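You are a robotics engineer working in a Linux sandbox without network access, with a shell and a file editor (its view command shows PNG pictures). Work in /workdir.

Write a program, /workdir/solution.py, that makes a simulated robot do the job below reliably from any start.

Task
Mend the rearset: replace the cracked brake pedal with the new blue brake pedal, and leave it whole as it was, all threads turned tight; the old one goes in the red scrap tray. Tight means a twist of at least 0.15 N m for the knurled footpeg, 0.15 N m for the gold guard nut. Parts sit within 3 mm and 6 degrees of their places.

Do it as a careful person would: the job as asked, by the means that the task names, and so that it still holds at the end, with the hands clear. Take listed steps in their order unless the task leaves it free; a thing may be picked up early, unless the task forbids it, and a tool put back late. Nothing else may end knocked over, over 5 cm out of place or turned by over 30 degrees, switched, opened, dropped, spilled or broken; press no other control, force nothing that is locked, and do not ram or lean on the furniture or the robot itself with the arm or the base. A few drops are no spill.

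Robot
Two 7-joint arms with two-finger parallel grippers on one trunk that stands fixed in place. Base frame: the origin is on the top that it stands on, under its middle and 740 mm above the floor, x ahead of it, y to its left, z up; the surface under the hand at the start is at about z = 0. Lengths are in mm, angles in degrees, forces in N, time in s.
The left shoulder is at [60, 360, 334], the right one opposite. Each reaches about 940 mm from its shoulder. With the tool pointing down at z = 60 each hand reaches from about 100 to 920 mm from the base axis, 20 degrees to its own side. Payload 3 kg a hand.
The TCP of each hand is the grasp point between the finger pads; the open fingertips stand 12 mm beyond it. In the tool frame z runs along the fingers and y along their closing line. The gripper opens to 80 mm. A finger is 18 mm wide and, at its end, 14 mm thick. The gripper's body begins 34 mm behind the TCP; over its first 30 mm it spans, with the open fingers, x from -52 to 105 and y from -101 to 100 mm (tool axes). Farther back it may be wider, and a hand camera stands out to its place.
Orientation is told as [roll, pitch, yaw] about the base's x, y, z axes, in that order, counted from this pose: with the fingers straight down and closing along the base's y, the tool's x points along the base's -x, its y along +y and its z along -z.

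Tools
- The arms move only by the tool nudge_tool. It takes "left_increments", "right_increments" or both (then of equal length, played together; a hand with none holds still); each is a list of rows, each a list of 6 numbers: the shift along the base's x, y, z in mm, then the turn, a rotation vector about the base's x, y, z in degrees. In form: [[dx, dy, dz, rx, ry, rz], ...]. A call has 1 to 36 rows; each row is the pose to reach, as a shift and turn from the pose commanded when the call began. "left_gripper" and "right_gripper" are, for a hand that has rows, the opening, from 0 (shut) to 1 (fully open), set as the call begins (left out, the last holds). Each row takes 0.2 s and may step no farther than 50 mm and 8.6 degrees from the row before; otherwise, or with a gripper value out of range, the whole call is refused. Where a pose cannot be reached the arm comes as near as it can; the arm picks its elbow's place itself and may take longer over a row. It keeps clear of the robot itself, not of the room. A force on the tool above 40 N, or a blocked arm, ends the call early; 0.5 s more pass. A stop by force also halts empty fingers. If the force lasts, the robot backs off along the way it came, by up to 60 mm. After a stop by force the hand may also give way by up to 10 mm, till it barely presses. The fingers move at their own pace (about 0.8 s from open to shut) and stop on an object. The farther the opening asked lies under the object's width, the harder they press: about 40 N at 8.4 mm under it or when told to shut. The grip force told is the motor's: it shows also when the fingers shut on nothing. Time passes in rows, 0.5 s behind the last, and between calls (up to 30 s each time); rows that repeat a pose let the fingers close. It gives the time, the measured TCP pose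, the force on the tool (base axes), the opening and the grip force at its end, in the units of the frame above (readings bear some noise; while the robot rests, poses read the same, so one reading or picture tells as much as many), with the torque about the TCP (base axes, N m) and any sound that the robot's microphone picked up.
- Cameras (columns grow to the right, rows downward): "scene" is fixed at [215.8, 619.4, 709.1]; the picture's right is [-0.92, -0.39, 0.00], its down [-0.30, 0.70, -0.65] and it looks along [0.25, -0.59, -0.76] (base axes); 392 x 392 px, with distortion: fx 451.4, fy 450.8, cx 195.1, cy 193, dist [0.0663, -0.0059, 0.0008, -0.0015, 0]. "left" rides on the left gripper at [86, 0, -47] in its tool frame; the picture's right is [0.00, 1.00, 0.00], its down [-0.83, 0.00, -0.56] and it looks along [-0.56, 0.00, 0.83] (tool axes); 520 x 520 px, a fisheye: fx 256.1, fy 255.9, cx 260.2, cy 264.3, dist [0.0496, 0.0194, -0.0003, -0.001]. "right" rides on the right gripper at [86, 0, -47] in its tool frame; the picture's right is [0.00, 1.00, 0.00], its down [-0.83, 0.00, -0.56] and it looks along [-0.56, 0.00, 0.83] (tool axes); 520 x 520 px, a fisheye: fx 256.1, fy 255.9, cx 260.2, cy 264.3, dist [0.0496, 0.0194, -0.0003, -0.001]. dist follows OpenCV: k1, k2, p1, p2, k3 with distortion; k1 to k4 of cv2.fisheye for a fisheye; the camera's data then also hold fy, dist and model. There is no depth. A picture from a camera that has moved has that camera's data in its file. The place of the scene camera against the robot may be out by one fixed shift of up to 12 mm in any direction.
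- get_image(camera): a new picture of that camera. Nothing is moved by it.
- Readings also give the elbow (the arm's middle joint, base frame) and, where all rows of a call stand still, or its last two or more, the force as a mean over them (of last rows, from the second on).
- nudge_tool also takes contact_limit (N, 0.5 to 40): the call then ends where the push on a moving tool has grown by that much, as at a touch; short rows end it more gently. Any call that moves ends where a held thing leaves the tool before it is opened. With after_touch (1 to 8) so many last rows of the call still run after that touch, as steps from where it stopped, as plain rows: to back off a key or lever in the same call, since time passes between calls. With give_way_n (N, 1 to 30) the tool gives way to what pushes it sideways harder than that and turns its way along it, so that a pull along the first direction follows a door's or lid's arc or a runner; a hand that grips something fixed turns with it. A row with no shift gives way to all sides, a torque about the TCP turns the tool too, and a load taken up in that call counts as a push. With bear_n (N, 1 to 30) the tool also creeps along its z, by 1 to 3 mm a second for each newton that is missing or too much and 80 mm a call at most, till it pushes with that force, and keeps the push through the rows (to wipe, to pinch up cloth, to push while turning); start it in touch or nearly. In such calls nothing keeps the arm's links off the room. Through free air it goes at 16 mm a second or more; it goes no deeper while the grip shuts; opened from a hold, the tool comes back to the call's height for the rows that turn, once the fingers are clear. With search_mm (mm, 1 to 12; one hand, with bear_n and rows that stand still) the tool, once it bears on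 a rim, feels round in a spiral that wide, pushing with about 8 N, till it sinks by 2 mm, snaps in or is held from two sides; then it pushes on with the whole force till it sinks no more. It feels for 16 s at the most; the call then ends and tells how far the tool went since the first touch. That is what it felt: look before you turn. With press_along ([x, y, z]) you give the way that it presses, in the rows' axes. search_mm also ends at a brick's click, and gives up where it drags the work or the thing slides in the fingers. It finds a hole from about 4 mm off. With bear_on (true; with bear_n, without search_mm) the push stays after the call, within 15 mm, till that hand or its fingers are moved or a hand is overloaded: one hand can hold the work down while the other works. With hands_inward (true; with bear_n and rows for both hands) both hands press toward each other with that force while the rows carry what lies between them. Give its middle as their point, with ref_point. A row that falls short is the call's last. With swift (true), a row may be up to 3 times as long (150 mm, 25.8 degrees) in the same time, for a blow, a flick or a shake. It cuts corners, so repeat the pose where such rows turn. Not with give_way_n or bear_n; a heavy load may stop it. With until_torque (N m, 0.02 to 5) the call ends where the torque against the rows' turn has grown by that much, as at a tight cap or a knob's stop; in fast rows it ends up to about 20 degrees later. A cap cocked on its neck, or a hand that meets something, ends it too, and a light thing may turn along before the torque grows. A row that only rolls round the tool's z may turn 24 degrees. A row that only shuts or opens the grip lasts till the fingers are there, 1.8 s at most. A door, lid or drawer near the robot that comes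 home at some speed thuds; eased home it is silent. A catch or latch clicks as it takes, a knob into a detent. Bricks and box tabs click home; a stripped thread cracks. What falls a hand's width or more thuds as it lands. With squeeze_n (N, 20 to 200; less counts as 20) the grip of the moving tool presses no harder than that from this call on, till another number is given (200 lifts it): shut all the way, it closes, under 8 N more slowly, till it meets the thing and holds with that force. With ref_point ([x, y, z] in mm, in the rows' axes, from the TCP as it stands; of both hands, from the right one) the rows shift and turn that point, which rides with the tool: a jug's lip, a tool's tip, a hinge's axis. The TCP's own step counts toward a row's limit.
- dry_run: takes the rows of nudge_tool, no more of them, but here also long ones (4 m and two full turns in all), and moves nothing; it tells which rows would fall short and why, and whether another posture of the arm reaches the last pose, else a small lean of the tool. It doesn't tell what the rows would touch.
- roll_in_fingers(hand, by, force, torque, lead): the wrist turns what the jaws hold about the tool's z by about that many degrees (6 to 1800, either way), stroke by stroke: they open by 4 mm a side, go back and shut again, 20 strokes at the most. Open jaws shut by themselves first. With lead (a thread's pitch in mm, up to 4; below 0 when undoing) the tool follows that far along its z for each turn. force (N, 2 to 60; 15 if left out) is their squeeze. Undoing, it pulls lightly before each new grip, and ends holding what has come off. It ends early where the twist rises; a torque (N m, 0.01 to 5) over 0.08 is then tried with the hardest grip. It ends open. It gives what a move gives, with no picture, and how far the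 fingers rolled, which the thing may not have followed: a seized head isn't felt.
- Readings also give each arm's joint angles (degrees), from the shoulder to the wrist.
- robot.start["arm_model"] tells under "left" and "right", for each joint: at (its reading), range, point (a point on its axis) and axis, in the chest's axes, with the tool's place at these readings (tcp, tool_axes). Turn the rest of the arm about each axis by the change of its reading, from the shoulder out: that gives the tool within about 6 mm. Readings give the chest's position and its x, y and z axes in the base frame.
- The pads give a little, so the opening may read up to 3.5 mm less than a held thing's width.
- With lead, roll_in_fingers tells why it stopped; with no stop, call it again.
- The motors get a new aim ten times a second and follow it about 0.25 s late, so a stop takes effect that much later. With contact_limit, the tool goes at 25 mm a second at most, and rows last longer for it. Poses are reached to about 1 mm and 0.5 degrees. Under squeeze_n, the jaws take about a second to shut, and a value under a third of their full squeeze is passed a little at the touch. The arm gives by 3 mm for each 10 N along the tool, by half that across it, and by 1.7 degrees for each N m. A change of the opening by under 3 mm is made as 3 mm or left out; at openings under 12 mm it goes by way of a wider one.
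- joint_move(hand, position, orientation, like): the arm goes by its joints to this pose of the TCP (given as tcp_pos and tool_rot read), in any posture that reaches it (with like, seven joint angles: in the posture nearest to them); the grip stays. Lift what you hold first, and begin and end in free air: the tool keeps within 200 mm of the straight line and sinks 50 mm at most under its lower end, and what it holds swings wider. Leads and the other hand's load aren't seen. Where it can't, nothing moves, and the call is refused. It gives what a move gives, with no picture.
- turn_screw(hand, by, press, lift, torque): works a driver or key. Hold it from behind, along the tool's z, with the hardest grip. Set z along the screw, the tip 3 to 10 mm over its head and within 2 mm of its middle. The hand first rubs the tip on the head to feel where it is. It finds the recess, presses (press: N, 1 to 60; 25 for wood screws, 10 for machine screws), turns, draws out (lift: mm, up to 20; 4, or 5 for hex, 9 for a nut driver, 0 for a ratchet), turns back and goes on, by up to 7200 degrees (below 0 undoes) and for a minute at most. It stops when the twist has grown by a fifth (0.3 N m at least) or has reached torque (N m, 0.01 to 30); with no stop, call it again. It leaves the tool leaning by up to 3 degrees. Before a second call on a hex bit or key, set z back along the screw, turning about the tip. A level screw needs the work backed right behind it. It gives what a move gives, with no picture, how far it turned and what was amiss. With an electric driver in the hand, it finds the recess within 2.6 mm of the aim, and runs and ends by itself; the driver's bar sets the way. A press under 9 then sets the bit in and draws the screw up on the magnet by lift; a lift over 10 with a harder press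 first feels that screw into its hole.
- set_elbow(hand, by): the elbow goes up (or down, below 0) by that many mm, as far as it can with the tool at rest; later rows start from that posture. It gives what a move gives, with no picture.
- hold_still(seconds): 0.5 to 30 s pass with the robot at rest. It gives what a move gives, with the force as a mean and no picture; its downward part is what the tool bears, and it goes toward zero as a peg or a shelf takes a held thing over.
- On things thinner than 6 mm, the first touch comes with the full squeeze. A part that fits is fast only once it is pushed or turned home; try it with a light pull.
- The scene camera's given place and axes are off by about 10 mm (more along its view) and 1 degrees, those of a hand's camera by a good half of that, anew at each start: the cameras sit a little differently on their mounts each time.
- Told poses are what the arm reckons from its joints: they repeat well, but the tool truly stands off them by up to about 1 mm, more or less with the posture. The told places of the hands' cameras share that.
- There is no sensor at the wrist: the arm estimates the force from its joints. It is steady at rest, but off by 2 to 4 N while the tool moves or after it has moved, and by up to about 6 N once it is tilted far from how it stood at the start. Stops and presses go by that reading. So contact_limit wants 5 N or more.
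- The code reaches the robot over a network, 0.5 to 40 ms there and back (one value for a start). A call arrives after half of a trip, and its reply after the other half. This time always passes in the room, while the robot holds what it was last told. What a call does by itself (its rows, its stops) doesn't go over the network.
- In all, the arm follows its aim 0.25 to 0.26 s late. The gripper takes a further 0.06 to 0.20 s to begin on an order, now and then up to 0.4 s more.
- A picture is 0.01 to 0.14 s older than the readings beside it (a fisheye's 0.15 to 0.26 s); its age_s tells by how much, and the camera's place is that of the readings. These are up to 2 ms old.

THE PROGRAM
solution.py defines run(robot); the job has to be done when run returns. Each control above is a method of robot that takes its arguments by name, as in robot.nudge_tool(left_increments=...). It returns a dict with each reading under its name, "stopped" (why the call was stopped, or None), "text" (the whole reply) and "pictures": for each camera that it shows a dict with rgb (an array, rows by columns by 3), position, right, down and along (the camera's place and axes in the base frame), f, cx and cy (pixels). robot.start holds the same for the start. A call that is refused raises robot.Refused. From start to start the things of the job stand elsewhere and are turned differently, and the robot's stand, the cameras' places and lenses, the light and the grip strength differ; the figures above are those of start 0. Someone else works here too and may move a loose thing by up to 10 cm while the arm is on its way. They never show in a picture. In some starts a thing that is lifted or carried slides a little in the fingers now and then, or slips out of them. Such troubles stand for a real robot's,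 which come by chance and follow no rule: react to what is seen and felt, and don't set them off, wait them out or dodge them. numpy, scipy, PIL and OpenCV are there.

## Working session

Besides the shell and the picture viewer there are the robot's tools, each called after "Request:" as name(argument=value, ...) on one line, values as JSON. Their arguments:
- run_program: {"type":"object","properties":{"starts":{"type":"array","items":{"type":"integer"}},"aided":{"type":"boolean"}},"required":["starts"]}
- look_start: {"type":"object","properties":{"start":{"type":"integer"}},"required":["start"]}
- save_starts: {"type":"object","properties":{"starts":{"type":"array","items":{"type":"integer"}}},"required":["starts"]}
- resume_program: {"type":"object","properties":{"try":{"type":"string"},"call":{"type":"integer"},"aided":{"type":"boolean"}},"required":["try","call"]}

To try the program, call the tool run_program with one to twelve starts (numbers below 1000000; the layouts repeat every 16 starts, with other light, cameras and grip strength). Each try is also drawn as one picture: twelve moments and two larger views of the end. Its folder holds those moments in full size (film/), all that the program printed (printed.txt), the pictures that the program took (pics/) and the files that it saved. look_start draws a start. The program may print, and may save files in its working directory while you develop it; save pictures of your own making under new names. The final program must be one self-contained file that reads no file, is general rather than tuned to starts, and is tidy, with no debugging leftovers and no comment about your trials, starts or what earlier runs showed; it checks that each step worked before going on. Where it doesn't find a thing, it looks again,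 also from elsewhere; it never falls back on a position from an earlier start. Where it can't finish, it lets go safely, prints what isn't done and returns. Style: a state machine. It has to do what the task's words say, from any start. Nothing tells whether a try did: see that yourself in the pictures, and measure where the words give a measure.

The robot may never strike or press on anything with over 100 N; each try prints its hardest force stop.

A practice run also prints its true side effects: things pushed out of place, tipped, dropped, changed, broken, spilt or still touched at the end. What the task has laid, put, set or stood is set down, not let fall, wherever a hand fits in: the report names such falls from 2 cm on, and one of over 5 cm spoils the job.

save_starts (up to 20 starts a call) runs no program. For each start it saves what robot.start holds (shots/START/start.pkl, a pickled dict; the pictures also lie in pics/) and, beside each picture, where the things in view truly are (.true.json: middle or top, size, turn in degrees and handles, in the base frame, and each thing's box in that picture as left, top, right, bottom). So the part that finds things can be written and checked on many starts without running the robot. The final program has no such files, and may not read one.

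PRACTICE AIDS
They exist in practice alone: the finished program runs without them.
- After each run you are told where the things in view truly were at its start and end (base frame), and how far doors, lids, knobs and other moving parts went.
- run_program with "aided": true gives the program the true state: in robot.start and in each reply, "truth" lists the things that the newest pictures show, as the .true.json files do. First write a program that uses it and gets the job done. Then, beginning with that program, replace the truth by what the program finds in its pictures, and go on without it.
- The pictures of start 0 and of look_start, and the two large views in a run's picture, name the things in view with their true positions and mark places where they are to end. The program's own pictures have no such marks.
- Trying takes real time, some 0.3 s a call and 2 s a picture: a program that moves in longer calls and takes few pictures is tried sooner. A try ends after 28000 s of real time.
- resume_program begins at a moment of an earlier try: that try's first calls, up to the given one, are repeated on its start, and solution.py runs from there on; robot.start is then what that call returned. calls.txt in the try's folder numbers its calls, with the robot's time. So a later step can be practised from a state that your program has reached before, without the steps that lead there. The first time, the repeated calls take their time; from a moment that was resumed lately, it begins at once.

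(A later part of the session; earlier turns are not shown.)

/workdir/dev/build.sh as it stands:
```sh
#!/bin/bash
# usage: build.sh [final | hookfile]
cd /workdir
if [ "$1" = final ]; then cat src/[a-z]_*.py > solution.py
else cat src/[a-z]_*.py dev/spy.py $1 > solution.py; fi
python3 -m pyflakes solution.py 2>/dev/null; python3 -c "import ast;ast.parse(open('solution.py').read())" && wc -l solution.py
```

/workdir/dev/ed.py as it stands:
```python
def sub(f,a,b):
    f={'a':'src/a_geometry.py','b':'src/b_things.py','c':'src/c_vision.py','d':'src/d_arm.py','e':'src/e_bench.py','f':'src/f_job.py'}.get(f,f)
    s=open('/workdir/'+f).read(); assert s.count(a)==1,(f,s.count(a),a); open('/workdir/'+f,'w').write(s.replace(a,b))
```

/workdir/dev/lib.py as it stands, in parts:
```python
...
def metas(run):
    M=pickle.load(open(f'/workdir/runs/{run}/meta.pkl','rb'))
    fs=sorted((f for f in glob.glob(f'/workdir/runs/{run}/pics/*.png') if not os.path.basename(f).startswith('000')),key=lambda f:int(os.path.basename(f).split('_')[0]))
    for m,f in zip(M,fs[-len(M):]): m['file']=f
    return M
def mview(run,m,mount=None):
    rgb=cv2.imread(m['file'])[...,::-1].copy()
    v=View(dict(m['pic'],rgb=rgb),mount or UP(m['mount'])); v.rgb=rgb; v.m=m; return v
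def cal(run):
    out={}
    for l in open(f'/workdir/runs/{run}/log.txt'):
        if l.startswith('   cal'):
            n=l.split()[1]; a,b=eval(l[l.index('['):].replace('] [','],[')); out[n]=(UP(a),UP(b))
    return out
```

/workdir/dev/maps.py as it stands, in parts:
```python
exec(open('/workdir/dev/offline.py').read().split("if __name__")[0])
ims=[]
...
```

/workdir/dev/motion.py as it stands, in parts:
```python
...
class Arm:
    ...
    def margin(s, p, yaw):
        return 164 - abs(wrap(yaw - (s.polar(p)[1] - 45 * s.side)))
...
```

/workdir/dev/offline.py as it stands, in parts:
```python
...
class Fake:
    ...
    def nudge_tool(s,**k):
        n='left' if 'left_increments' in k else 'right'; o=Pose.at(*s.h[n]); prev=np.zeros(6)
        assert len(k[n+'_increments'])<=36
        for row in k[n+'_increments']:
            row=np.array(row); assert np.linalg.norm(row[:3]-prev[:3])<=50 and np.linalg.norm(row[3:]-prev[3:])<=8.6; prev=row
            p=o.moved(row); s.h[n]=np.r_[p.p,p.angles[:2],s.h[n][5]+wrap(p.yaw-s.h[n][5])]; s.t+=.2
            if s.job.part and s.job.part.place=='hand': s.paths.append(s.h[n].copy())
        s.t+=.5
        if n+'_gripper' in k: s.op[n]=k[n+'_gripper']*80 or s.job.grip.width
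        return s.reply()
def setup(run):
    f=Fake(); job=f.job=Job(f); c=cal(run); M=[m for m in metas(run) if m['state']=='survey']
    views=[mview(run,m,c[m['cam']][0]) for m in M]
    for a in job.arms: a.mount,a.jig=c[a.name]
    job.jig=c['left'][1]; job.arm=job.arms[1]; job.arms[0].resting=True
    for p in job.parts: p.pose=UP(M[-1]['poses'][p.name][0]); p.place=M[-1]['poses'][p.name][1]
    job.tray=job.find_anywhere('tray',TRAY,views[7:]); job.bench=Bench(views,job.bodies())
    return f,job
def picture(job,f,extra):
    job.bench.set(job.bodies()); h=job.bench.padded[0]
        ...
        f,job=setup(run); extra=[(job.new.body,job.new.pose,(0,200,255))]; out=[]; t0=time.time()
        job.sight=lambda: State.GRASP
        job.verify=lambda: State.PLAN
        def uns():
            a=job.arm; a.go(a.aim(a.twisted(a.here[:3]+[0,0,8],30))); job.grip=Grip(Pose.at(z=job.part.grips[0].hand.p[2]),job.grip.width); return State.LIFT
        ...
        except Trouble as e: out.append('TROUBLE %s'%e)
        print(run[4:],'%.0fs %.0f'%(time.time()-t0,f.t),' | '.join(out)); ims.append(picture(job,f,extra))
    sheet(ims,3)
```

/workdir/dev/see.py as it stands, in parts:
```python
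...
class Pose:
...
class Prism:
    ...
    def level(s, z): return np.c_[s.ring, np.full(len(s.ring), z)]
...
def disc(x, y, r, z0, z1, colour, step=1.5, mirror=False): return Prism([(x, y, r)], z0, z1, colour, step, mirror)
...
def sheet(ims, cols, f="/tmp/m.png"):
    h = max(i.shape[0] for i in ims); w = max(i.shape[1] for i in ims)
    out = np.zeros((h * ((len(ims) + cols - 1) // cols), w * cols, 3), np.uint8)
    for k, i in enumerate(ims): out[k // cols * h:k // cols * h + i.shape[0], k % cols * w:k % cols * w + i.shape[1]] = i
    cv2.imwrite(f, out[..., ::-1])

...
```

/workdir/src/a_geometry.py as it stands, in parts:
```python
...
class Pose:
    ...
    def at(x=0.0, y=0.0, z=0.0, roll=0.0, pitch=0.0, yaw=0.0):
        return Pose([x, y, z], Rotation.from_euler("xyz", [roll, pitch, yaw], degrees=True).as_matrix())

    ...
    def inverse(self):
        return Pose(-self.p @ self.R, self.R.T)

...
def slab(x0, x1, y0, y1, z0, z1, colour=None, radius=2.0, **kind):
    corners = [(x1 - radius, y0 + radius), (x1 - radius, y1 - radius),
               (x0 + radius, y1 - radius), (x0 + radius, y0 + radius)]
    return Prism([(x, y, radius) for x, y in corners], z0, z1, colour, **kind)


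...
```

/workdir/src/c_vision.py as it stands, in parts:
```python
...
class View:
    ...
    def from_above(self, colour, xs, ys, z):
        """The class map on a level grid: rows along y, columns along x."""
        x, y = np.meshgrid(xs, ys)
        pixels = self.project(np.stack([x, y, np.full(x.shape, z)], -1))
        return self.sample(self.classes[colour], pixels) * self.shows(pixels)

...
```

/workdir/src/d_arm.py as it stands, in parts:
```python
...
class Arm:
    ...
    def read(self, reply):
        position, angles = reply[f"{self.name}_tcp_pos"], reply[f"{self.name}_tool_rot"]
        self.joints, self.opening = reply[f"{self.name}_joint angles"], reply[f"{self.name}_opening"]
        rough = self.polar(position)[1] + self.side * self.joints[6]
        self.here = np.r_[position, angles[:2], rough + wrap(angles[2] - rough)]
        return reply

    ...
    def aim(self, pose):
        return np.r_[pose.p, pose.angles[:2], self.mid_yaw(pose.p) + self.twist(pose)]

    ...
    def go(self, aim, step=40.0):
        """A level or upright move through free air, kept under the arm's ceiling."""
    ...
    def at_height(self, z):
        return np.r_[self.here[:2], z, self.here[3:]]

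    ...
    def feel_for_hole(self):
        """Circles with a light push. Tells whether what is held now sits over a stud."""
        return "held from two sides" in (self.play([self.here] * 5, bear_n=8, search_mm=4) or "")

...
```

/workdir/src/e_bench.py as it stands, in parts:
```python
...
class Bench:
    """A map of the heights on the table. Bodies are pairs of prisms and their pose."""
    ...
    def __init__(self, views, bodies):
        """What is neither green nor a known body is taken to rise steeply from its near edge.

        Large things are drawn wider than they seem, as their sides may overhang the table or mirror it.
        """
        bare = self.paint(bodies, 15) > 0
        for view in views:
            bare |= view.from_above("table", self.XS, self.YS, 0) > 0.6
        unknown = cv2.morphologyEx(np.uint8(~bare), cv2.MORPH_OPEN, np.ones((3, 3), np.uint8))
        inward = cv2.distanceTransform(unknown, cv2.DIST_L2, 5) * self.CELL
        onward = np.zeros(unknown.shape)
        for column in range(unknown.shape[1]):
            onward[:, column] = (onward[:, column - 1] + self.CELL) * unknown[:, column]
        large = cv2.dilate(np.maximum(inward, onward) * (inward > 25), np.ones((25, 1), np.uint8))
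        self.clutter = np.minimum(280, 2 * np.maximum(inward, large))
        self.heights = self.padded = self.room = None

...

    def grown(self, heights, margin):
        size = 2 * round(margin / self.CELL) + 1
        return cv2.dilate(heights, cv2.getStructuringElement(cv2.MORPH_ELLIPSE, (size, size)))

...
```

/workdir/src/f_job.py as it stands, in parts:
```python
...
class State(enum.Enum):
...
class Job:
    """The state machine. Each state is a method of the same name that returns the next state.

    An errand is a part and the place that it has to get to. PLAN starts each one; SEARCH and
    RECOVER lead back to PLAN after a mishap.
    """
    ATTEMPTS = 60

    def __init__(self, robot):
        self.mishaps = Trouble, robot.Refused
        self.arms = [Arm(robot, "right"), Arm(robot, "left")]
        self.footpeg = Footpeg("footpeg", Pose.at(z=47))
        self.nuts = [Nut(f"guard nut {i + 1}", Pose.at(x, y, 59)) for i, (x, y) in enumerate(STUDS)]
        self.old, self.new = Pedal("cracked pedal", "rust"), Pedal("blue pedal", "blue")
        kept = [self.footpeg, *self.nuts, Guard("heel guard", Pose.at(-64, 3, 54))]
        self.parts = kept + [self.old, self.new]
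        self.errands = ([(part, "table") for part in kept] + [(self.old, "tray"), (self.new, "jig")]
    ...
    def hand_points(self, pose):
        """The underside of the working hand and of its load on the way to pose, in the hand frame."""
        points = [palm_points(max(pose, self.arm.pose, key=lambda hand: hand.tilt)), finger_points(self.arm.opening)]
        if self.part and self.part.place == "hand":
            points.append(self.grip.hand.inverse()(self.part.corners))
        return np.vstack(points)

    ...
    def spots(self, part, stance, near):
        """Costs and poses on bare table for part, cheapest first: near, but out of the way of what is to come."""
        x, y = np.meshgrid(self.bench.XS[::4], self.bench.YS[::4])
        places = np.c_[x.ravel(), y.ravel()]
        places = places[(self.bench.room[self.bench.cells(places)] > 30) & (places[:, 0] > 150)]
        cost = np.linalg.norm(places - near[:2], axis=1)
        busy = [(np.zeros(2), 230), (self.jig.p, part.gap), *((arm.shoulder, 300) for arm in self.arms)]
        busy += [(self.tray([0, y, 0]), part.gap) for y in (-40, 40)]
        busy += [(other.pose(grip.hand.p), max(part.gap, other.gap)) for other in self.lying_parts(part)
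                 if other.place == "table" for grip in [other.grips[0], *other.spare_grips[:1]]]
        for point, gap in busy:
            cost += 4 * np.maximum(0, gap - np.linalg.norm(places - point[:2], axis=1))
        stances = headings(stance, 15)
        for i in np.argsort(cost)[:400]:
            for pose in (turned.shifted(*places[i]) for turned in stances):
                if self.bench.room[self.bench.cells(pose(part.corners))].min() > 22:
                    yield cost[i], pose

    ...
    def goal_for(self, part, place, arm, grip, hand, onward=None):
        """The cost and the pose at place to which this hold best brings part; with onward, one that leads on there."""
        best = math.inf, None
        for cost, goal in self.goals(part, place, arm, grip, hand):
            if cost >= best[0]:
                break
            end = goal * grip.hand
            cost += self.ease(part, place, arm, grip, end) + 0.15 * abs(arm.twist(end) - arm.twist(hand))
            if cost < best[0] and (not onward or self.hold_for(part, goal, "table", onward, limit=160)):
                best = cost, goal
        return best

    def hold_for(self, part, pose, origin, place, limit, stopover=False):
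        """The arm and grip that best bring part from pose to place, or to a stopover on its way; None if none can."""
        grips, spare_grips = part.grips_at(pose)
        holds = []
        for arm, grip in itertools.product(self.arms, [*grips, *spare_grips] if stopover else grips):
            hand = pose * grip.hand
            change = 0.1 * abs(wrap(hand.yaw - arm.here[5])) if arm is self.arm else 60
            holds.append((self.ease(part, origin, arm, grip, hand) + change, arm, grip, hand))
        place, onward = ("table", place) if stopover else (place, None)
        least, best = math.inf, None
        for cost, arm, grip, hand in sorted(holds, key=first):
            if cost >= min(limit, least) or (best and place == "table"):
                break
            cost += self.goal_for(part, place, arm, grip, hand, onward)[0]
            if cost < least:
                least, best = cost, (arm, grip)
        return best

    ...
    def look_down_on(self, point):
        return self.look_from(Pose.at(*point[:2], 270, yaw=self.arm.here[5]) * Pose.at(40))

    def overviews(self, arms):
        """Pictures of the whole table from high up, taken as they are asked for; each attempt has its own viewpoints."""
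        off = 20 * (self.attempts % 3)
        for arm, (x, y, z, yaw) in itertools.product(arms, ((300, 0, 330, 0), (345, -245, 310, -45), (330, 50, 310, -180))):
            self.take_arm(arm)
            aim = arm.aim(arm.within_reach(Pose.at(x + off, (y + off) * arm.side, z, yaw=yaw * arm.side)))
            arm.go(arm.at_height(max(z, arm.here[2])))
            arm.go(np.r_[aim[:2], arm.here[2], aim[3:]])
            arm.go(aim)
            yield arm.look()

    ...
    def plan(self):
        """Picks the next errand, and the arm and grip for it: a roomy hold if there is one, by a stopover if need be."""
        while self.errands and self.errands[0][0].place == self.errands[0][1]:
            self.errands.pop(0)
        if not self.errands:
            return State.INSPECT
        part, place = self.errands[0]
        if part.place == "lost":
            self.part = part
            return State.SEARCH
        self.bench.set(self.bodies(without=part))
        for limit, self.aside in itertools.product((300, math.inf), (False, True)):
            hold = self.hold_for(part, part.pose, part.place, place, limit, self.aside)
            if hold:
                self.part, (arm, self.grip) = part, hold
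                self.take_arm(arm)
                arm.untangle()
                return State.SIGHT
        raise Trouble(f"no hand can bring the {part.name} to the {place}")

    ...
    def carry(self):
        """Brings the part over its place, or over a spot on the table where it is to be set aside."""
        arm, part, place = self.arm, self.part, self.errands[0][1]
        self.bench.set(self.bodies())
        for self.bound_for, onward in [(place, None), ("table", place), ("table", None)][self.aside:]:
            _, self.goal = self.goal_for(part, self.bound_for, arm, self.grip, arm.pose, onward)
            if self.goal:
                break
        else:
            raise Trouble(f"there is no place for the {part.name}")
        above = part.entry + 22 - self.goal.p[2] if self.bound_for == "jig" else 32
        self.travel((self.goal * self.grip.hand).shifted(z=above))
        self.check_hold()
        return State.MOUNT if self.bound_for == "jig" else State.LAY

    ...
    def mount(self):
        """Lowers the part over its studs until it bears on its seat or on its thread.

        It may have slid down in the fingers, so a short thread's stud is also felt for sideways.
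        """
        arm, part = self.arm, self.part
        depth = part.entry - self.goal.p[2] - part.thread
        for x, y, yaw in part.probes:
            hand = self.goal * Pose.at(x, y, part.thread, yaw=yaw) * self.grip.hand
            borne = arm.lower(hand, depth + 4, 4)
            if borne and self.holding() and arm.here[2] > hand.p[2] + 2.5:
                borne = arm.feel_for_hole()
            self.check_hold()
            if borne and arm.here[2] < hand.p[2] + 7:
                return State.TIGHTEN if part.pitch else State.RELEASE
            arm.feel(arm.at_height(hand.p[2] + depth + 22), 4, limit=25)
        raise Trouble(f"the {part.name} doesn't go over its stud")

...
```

```bash
cd /workdir && cat > /tmp/e2.py <<'EOF'
exec(open('dev/ed.py').read())
sub('f','''            arm.go(arm.at_height(max(z, arm.here[2])))
            arm.go(np.r_[aim[:2], arm.here[2], aim[3:]])
''','''            height = max(z, arm.here[2])
            arm.go(arm.at_height(height))
            arm.go(np.r_[aim[:2], height, aim[3:]])
''')
sub('f','''        It may have slid down in the fingers, so a short thread's stud is also felt for sideways.
''','''        One that stops short has missed a stud or slid down in the fingers; feeling sideways tells which.
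''')
sub('d','bear_n=8, search_mm=4','bear_n=14, search_mm=4')
sub('dev/offline.py','''            if s.job.part and s.job.part.place=='hand': s.paths.append(s.h[n].copy())
''','''            if s.job.part and s.job.part.place=='hand': s.paths.append(s.h[n].copy())
            pts=p(np.vstack([s.job.hand_points(p),disc(0,0,60,0,175,step=20).level(175)]))
            for t in s.things:
                q=Pose.at(*t['centre'][:2],yaw=t['yaw']).inverse()(pts); sx,sy,sz=t['size']
                top=sz*np.clip(0.5+q[:,1]/sy+0.08,0,1) if 'leaflet' in t['name'] else t['centre'][2]+sz/2
                d=np.max([abs(q[:,0])-sx/2,abs(q[:,1])-sy/2,(q[:,2]-top)*(.6 if 'leaflet' in t['name'] else 1)],0).min()
                s.clear[t['name'][-5:]]=min(s.clear.get(t['name'][-5:],999),round(d))
''')
sub('dev/offline.py','''    return f,job
''','''    f.things=list({(t['name'],tuple(t['centre'])):t for m in M for t in m['truth'] or [] if 'centre' in t and any(k in t['name'] for k in('pan','leaflet','awning'))}.values()); f.clear={}
    return f,job
''')
sub('dev/offline.py','''        job.sight=lambda: State.GRASP
        job.verify=lambda: State.PLAN
''','''        for a in job.arms: a.look=lambda: None
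        job.single_out=lambda part,view: part
        job.find_tray=lambda: job.look_down_on(job.tray.p)
        find=lambda part,*a: part.pose
''')
sub('dev/offline.py',"""' | '.join(out)); ims""","""f.clear,' | '.join(out)); ims""")
EOF
python3 /tmp/e2.py && python3 dev/offline.py 017_start9 017_start4 017_start5 017_start15 017_start8 017_start26
```

```text
start9 10s 145 {'aflet': 26, 'p pan': 28, 'r can': 79, 'y can': 341, 'e tin': 312} L:fog>ta r506/530 tw30/88 z142 | L:gu1>ta r465/522 tw30/36 z96 | L:gu2>ta r510/599 tw30/-12 z256 | L:hed>ta r451/524 tw16/134 z111 | L:crl>tr r506/387 tw12/-108 z96 | TROUBLE no hand can bring the blue pedal to the jigTraceback (most recent call last):
  File "/workdir/dev/offline.py", line 51, in <module>
    f,job=setup(run); extra=[(job.new.body,job.new.pose,(0,200,255))]; out=[]; t0=time.time()
          ~~~~~^^^^^
  File "/workdir/dev/offline.py", line 36, in setup
    job.tray=job.find_anywhere('tray',TRAY,views[7:]); job.bench=Bench(views,job.bodies())
             ~~~~~~~~~~~~~~~~~^^^^^^^^^^^^^^^^^^^^^^^
  File "<string>", line 1026, in find_anywhere
TypeError: <lambda>() got an unexpected keyword argument 'cell'
```

View /tmp/m.png

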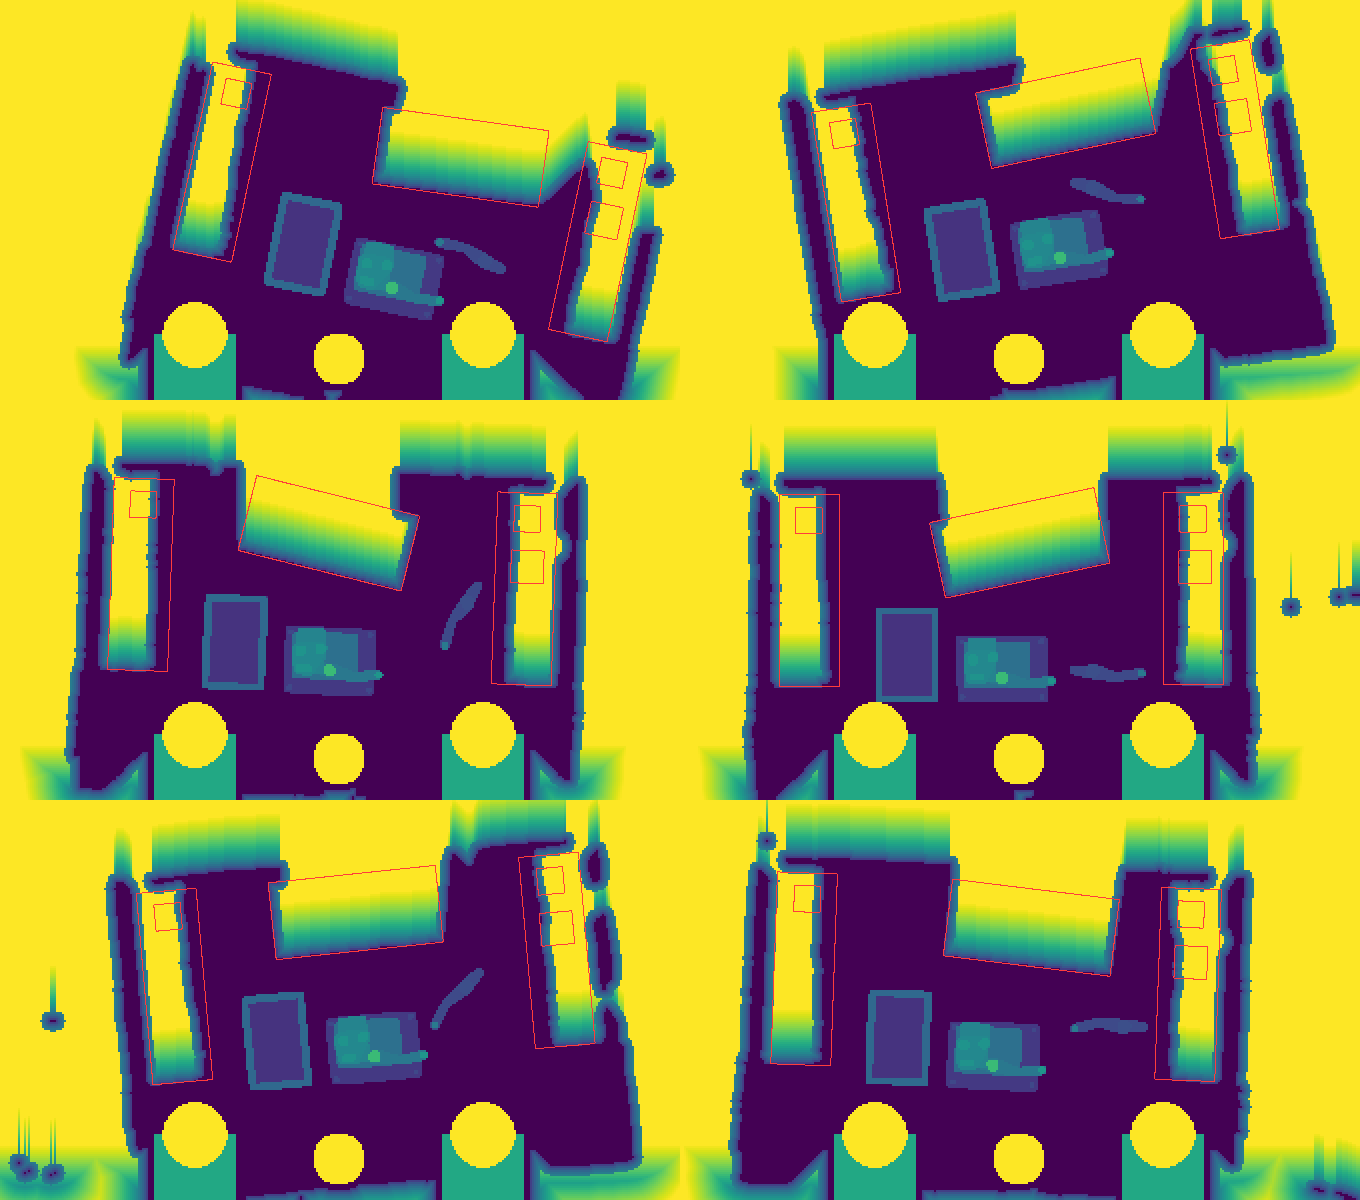

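```bash
cd /workdir && python3 - <<'EOF'
exec(open('dev/ed.py').read())
sub('dev/offline.py','''        find=lambda part,*a: part.pose
''','')
sub('dev/offline.py','''    ims=[]
''','''    ims=[]; find0=find; find=lambda v,*a,**k: v.pose if isinstance(v,Part) else find0(v,*a,**k)
''')
EOF
python3 dev/offline.py 017_start9 017_start4 017_start5 017_start15 017_start8 017_start26
```

```text
start9 10s 145 {'aflet': 26, 'p pan': 28, 'r can': 79, 'y can': 341, 'e tin': 312} L:fog>ta r506/530 tw30/88 z142 | L:gu1>ta r465/522 tw30/36 z96 | L:gu2>ta r510/599 tw30/-12 z256 | L:hed>ta r451/524 tw16/134 z111 | L:crl>tr r506/387 tw12/-108 z96 | TROUBLE no hand can bring the blue pedal to the jig
start4 1s 245 {'r can': 83, 'aflet': 9, 'p pan': 38, 'e tin': 175, 'y can': 215} L:fog>ta r502/502 tw30/62 z142 | L:gu1>ta r444/416 tw30/69 z96 | L:gu2>ta r493/484 tw30/18 z120 | L:hed>ta r440/689 tw30/-99 z107 | L:crl>tr r502/342 tw24/-92 z96 | L:bll>ji r657/502 tw-7/24 z96 | L:hed>ji r689/440 tw-99/30 z111 | L:gu2>ji r484/493 tw18/110 z106 | L:gu1>ji r416/444 tw69/110 z106 | L:fog>ji r502/502 tw92/110 z142
start5 1s 148 {'aflet': 12, 'r can': 189, 'p pan': 61, 'y can': 159, 'e tin': 152} R:fog>ta r416/474 tw30/-78 z142 | R:gu1>ta r502/636 tw30/-113 z96 | R:gu2>ta r459/372 tw30/-76 z96 | R:hed>ta r478/334 tw-27/-144 z101 | R:crl>tr r416/671 tw-32/-121 z96 | TROUBLE there is no clear way
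start15 2s 263 {'aflet': 22, 'r can': 170, 'p pan': 33, 'y can': 67, 'e tin': 45} R:fog>ta r426/418 tw30/27 z131 | R:gu1>ta r512/372 tw30/-39 z106 | R:gu2>ta r468/355 tw30/73 z106 | R:hed>ta r488/396 tw-28/-31 z111 | R:crl>tr r426/681 tw-33/-122 z96 | L:bll>ji r566/348 tw23/13 z87 | R:hed>ji r396/488 tw-31/-28 z111 | R:gu2>ji r355/468 tw73/110 z106 | R:gu1>ji r372/512 tw-39/110 z106 | R:fog>ji r418/426 tw102/110 z139
start8 1s 244 {'aflet': 13, 'r can': 89, 'p pan': 40, 'y can': 135, 'e tin': 90} L:fog>ta r490/576 tw30/36 z131 | L:gu1>ta r439/494 tw30/81 z96 | L:gu2>ta r487/724 tw30/100 z96 | L:hed>ta r431/435 tw24/68 z101 | L:crl>tr r490/351 tw19/-99 z96 | R:bll>ji r373/334 tw-95/-12 z96 | L:hed>ji r435/431 tw68/24 z111 | L:gu2>ji r724/487 tw100/110 z106 | L:gu1>ji r494/439 tw81/110 z106 | L:fog>ji r576/490 tw96/110 z139
start26 2s 270 {'aflet': 17, 'r can': 165, 'p pan': 27, 'y can': 96, 'e tin': 52} R:fog>ta r460/548 tw30/23 z142 | R:gu1>ta r545/713 tw30/-101 z96 | R:gu2>ta r502/434 tw30/-98 z96 | R:hed>ta r521/364 tw-27/-36 z101 | R:crl>tr r460/714 tw-33/-122 z96 | R:bll>ta r346/330 tw-94/-57 z68 | R:bll>ji r350/460 tw-120/-33 z96 | R:hed>ji r364/521 tw-36/-27 z111 | R:gu2>ji r434/502 tw-68/110 z106 | R:gu1>ji r713/545 tw-101/110 z106 | R:fog>ji r548/460 tw113/110 z142
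```

View /tmp/m.png

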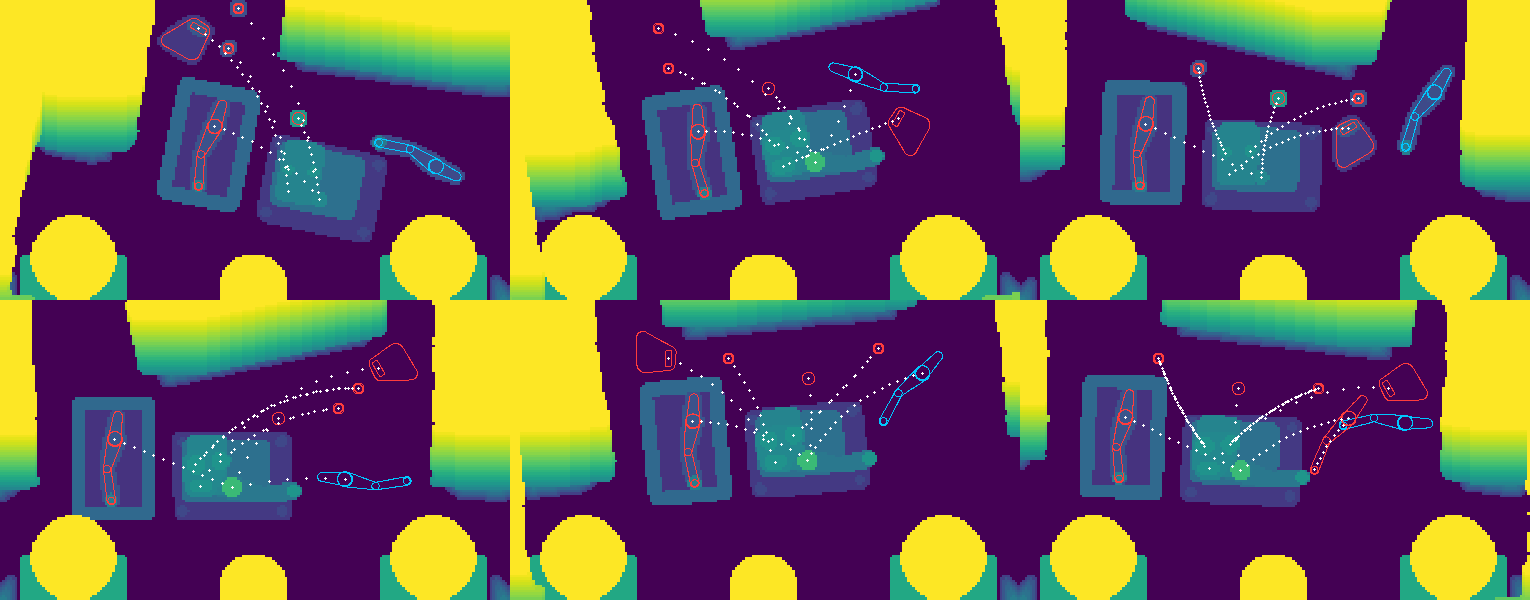

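```bash
cd /workdir && cat > /tmp/carve.py <<'EOF'
exec(open('/workdir/dev/offline.py').read().split("if __name__")[0])
ims=[]
for run in sys.argv[1:]:
    c=cal(run); M=[m for m in metas(run) if m['state']=='survey']; views=[mview(run,m,c[m['cam']][0]) for m in M]
    things=list({(t['name'],tuple(t['centre'])):t for m in M for t in m['truth'] or [] if 'centre' in t and any(k in t['name'] for k in('pan','leaflet','awning'))}.values())
    extra=[([slab(-t['size'][0]/2,t['size'][0]/2,-t['size'][1]/2,t['size'][1]/2,0,1)],Pose.at(*t['centre'][:2],yaw=t['yaw']),(255,60,60)) for t in things]
    h=np.full((len(Bench.YS),len(Bench.XS)),280.)
    for z in range(100,-1,-10):
        for v in views: h[v.from_above('table',Bench.XS,Bench.YS,z)>0.6]=z
    h=cv2.morphologyEx(h,cv2.MORPH_OPEN,np.ones((3,3),np.uint8))
    im=cv2.applyColorMap(np.uint8(np.clip(np.sqrt(h/280)*255,0,255)),cv2.COLORMAP_VIRIDIS)[...,::-1]
    im=cv2.resize(im,None,fx=2,fy=2,interpolation=cv2.INTER_NEAREST).copy()
    px=lambda p:np.int32(np.round((np.asarray(p)[...,:2]-[-100,-850])/2.5+1))
    for body,pose,col in extra:
        for pr in body: cv2.polylines(im,[px(pose(pr.level(0)))],True,col,1)
    ims.append(im.transpose(1,0,2)[::-1,::-1][:360])
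sheet(ims,2)
EOF
python3 /tmp/carve.py 017_start9 017_start4 017_start5 017_start15
```

```text
(no output)
```

View /tmp/m.png

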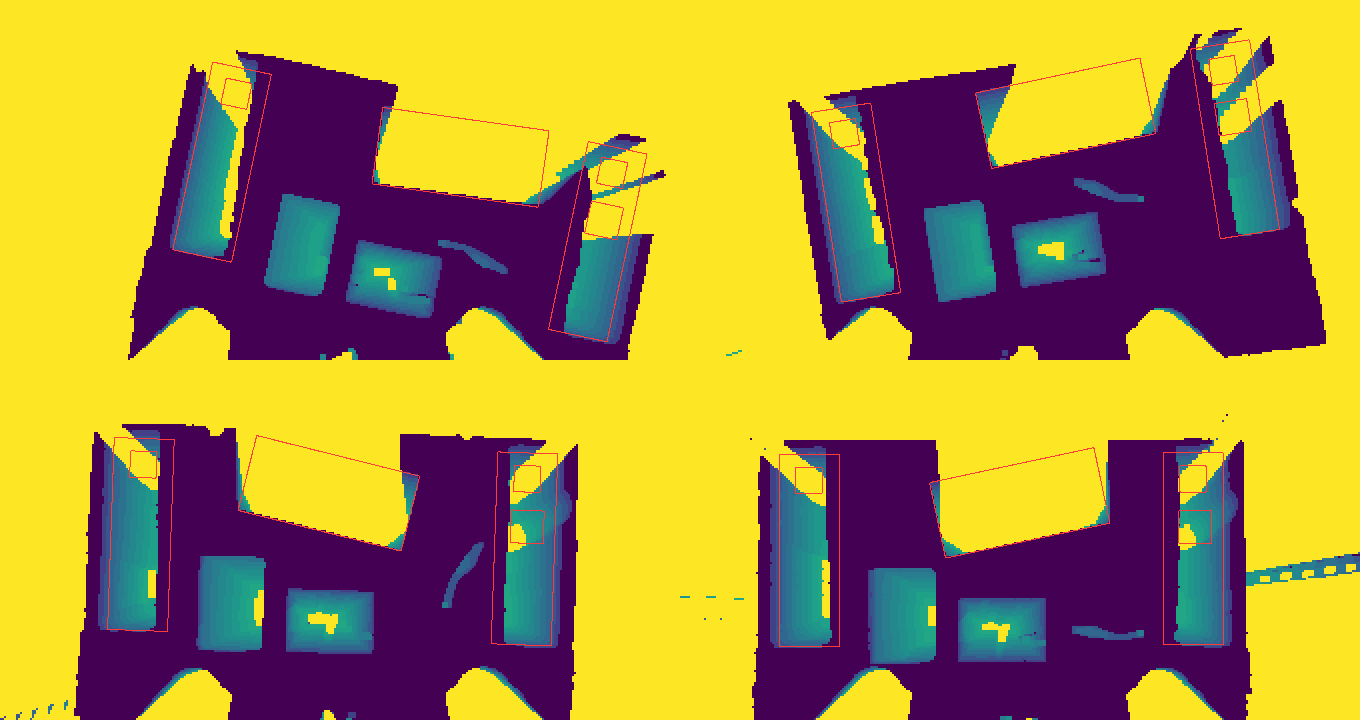

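```bash
cd /workdir && python3 - <<'EOF'
exec(open('dev/ed.py').read())
sub('e','''        Large things are drawn wider than they seem, as their sides may overhang the table or mirror it.
''','''        Wide things may overhang the green at their sides, and shiny rims mirror it, so both get a margin.
''')
sub('e','''        large = cv2.dilate(np.maximum(inward, onward) * (inward > 25), np.ones((25, 1), np.uint8))
        self.clutter = np.minimum(280, 2 * np.maximum(inward, large))
''','''        large = self.grown(np.uint8(inward > 25), 25)
        wide = cv2.morphologyEx(unknown, cv2.MORPH_OPEN, self.sideways(100))
        depth = np.maximum.reduce([inward, onward * large, cv2.dilate(onward * wide, self.sideways(40))])
        self.clutter = np.clip(2 * depth, 22 * cv2.dilate(large, self.sideways(45)), 280)
''')
sub('e','''    def grown(self''','''    def sideways(self, reach):
        return np.ones((2 * round(reach / self.CELL) + 1, 1), np.uint8)

    def grown(self''')
EOF
python3 dev/offline.py 017_start9 017_start4 017_start5 017_start15 017_start8 017_start26
```

```text
start9 8s 139 {'aflet': 36, 'p pan': 26, 'r can': 47, 'y can': 341, 'e tin': 312} L:fog>ta r506/530 tw30/88 z142 | L:gu1>ta r465/522 tw30/36 z96 | L:gu2>ta r510/506 tw30/-60 z106 | L:hed>ta r451/599 tw16/-12 z279 | L:crl>tr r506/387 tw12/-108 z96 | TROUBLE no hand can bring the blue pedal to the jig
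start4 1s 233 {'r can': 70, 'aflet': 9, 'p pan': 28, 'e tin': 211, 'y can': 221} L:fog>ta r502/502 tw30/62 z142 | L:gu1>ta r444/434 tw30/74 z96 | L:gu2>ta r493/383 tw30/80 z96 | L:hed>ta r440/446 tw30/35 z111 | L:crl>tr r502/342 tw24/-92 z96 | L:bll>ji r657/502 tw-7/24 z96 | L:hed>ji r446/440 tw35/30 z111 | L:gu2>ji r383/493 tw80/110 z106 | L:gu1>ji r434/444 tw74/110 z106 | L:fog>ji r502/502 tw92/110 z142
start5 2s 303 {'aflet': 15, 'r can': 186, 'p pan': 26, 'y can': 63, 'e tin': 33} R:fog>ta r416/520 tw30/-67 z142 | R:gu1>ta r502/391 tw30/-85 z99 | R:gu2>ta r459/345 tw30/-75 z96 | R:hed>ta r478/446 tw-27/21 z289 | R:crl>tr r416/671 tw-32/-121 z96 | L:bll>ta r663/599 tw-89/-111 z68 | L:bll>ji r716/374 tw-123/9 z87 | R:hed>ji r446/478 tw21/-27 z289 | R:gu2>ji r345/459 tw-30/110 z106 | R:gu1>ji r391/502 tw-85/110 z106 | R:fog>ji r520/416 tw-67/110 z142
start15 2s 272 {'aflet': 28, 'r can': 170, 'p pan': 26, 'y can': 67, 'e tin': 35} R:fog>ta r426/418 tw30/27 z131 | R:gu1>ta r512/372 tw30/-39 z106 | R:gu2>ta r468/371 tw30/-14 z106 | R:hed>ta r488/338 tw-28/-124 z111 | R:crl>tr r426/681 tw-33/-122 z96 | L:bll>ji r566/348 tw23/13 z87 | R:hed>ji r338/488 tw-124/-28 z111 | R:gu2>ji r371/468 tw-14/110 z106 | R:gu1>ji r372/512 tw-39/110 z106 | R:fog>ji r418/426 tw102/110 z139
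start8 1s 243 {'aflet': 16, 'r can': 63, 'p pan': 33, 'y can': 135, 'e tin': 90} L:fog>ta r490/576 tw30/36 z131 | L:gu1>ta r439/494 tw30/81 z96 | L:gu2>ta r487/724 tw30/100 z96 | L:hed>ta r431/421 tw24/48 z101 | L:crl>tr r490/351 tw19/-99 z96 | R:bll>ji r373/334 tw-95/-12 z96 | L:hed>ji r421/431 tw48/24 z111 | L:gu2>ji r724/487 tw100/110 z106 | L:gu1>ji r494/439 tw81/110 z106 | L:fog>ji r576/490 tw96/110 z139
start26 2s 290 {'aflet': 15, 'r can': 165, 'p pan': 27, 'y can': 141, 'e tin': 78} R:fog>ta r460/548 tw30/23 z142 | R:gu1>ta r545/713 tw30/-101 z96 | R:gu2>ta r502/434 tw30/-98 z96 | R:hed>ta r521/474 tw-27/-3 z111 | R:crl>tr r460/714 tw-33/-122 z96 | R:bll>ta r346/344 tw-94/-79 z68 | L:bll>ji r635/343 tw-139/4 z87 | R:hed>ji r474/521 tw-3/-27 z111 | R:gu2>ji r434/502 tw-83/110 z106 | R:gu1>ji r713/545 tw-101/110 z106 | R:fog>ji r548/460 tw113/110 z142
```

View /tmp/m.png

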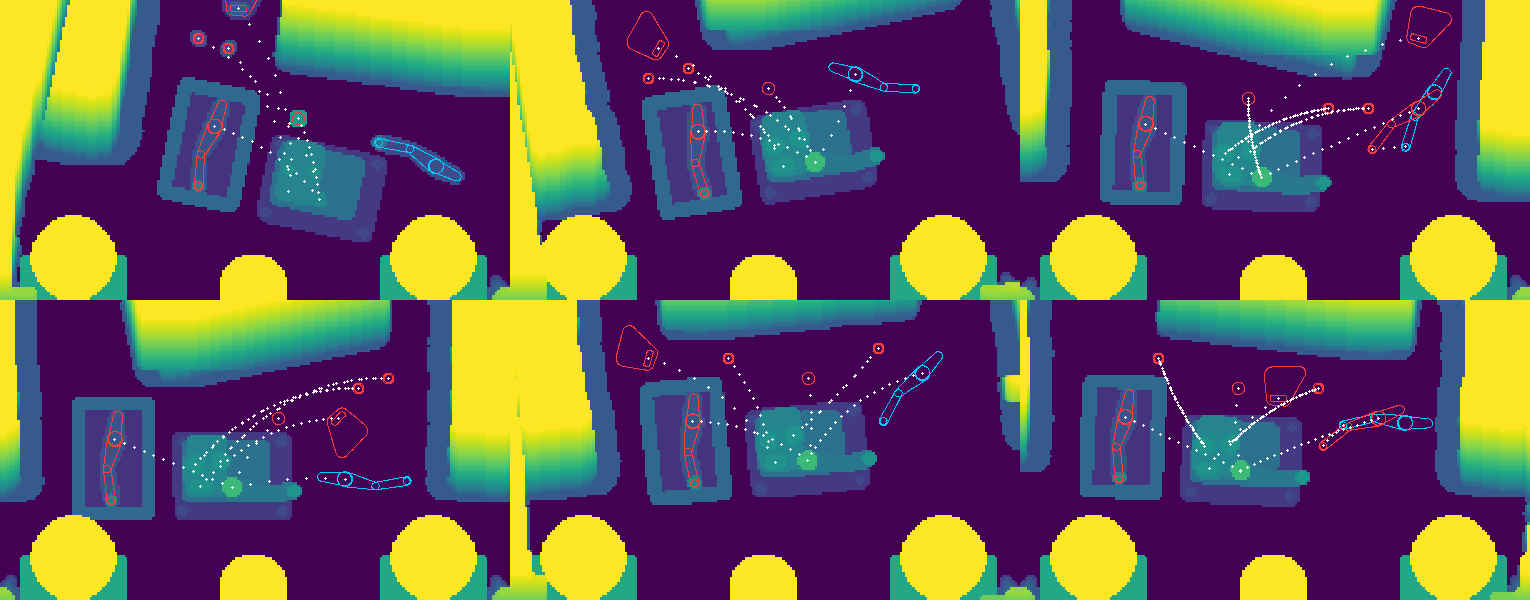

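```bash
cd /workdir && python3 - <<'EOF'
exec(open('dev/ed.py').read())
sub('f','np.argsort(cost)[:400]','np.argsort(cost)')
sub('f','''        """The cost and the pose at place to which this hold best brings part; with onward, one that leads on there."""
''','''        """The cost and the pose at place to which this hold best brings part.

        For a stopover, onward is the place that has to be open from there, and the most that the hold for it may cost.
        """
''')
sub('f','''self.hold_for(part, goal, "table", onward, limit=160)''','''self.hold_for(part, goal, "table", *onward)''')
sub('f','''("table", place) if stopover else (place, None)''','''("table", (place, limit / 2)) if stopover else (place, None)''')
sub('f','''itertools.product((300, math.inf), (False, True))''','''itertools.product((self.ROOMY, math.inf), (False, True))''')
sub('f','''        for self.bound_for, onward in [(place, None), ("table", place), ("table", None)][self.aside:]:
''','''        choices = [(place, None), ("table", (place, self.ROOMY / 2)), ("table", (place, math.inf)), ("table", None)]
        for self.bound_for, onward in choices[self.aside:]:
''')
sub('f','''    ATTEMPTS = 60
''','''    ATTEMPTS = 60
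    ROOMY = 320  # the cost up to which a hold has room enough
''')
EOF
python3 dev/offline.py 017_start9 017_start5 017_start26
```

```text
start9 9s 271 {'aflet': 9, 'p pan': 26, 'r can': 47, 'y can': 159, 'e tin': 148} L:fog>ta r506/530 tw30/88 z142 | L:gu1>ta r465/522 tw30/36 z96 | L:gu2>ta r510/506 tw30/-60 z106 | L:hed>ta r451/599 tw16/-12 z279 | L:crl>tr r506/387 tw12/-108 z96 | L:bll>ta r653/756 tw-85/116 z128 | L:bll>ji r645/506 tw13/12 z96 | L:hed>ji r599/451 tw-12/16 z279 | L:gu2>ji r506/510 tw105/110 z106 | L:gu1>ji r522/465 tw36/110 z106 | L:fog>ji r530/506 tw103/110 z142
start5 1s 303 {'aflet': 15, 'r can': 186, 'p pan': 26, 'y can': 63, 'e tin': 33} R:fog>ta r416/520 tw30/-67 z142 | R:gu1>ta r502/391 tw30/-85 z99 | R:gu2>ta r459/345 tw30/-75 z96 | R:hed>ta r478/446 tw-27/21 z289 | R:crl>tr r416/671 tw-32/-121 z96 | L:bll>ta r663/599 tw-89/-111 z68 | L:bll>ji r716/374 tw-123/9 z87 | R:hed>ji r446/478 tw21/-27 z289 | R:gu2>ji r345/459 tw-30/110 z106 | R:gu1>ji r391/502 tw-85/110 z106 | R:fog>ji r520/416 tw-67/110 z142
start26 2s 290 {'aflet': 15, 'r can': 165, 'p pan': 27, 'y can': 141, 'e tin': 78} R:fog>ta r460/548 tw30/23 z142 | R:gu1>ta r545/713 tw30/-101 z96 | R:gu2>ta r502/434 tw30/-98 z96 | R:hed>ta r521/474 tw-27/-3 z111 | R:crl>tr r460/714 tw-33/-122 z96 | R:bll>ta r346/344 tw-94/-79 z68 | L:bll>ji r635/343 tw-139/4 z87 | R:hed>ji r474/521 tw-3/-27 z111 | R:gu2>ji r434/502 tw-83/110 z106 | R:gu1>ji r713/545 tw-101/110 z106 | R:fog>ji r548/460 tw113/110 z142
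```

View /tmp/m.png

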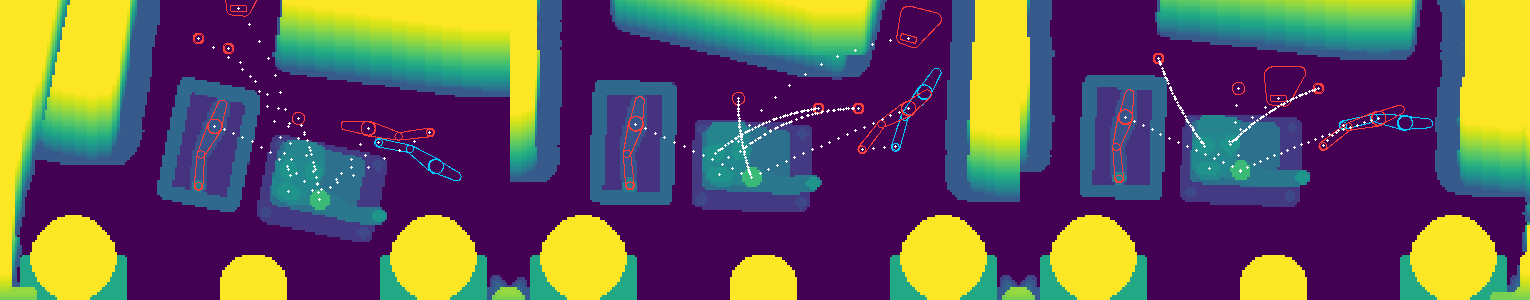

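```bash
cd /workdir && dev/build.sh
```

```text
1407 solution.py
```

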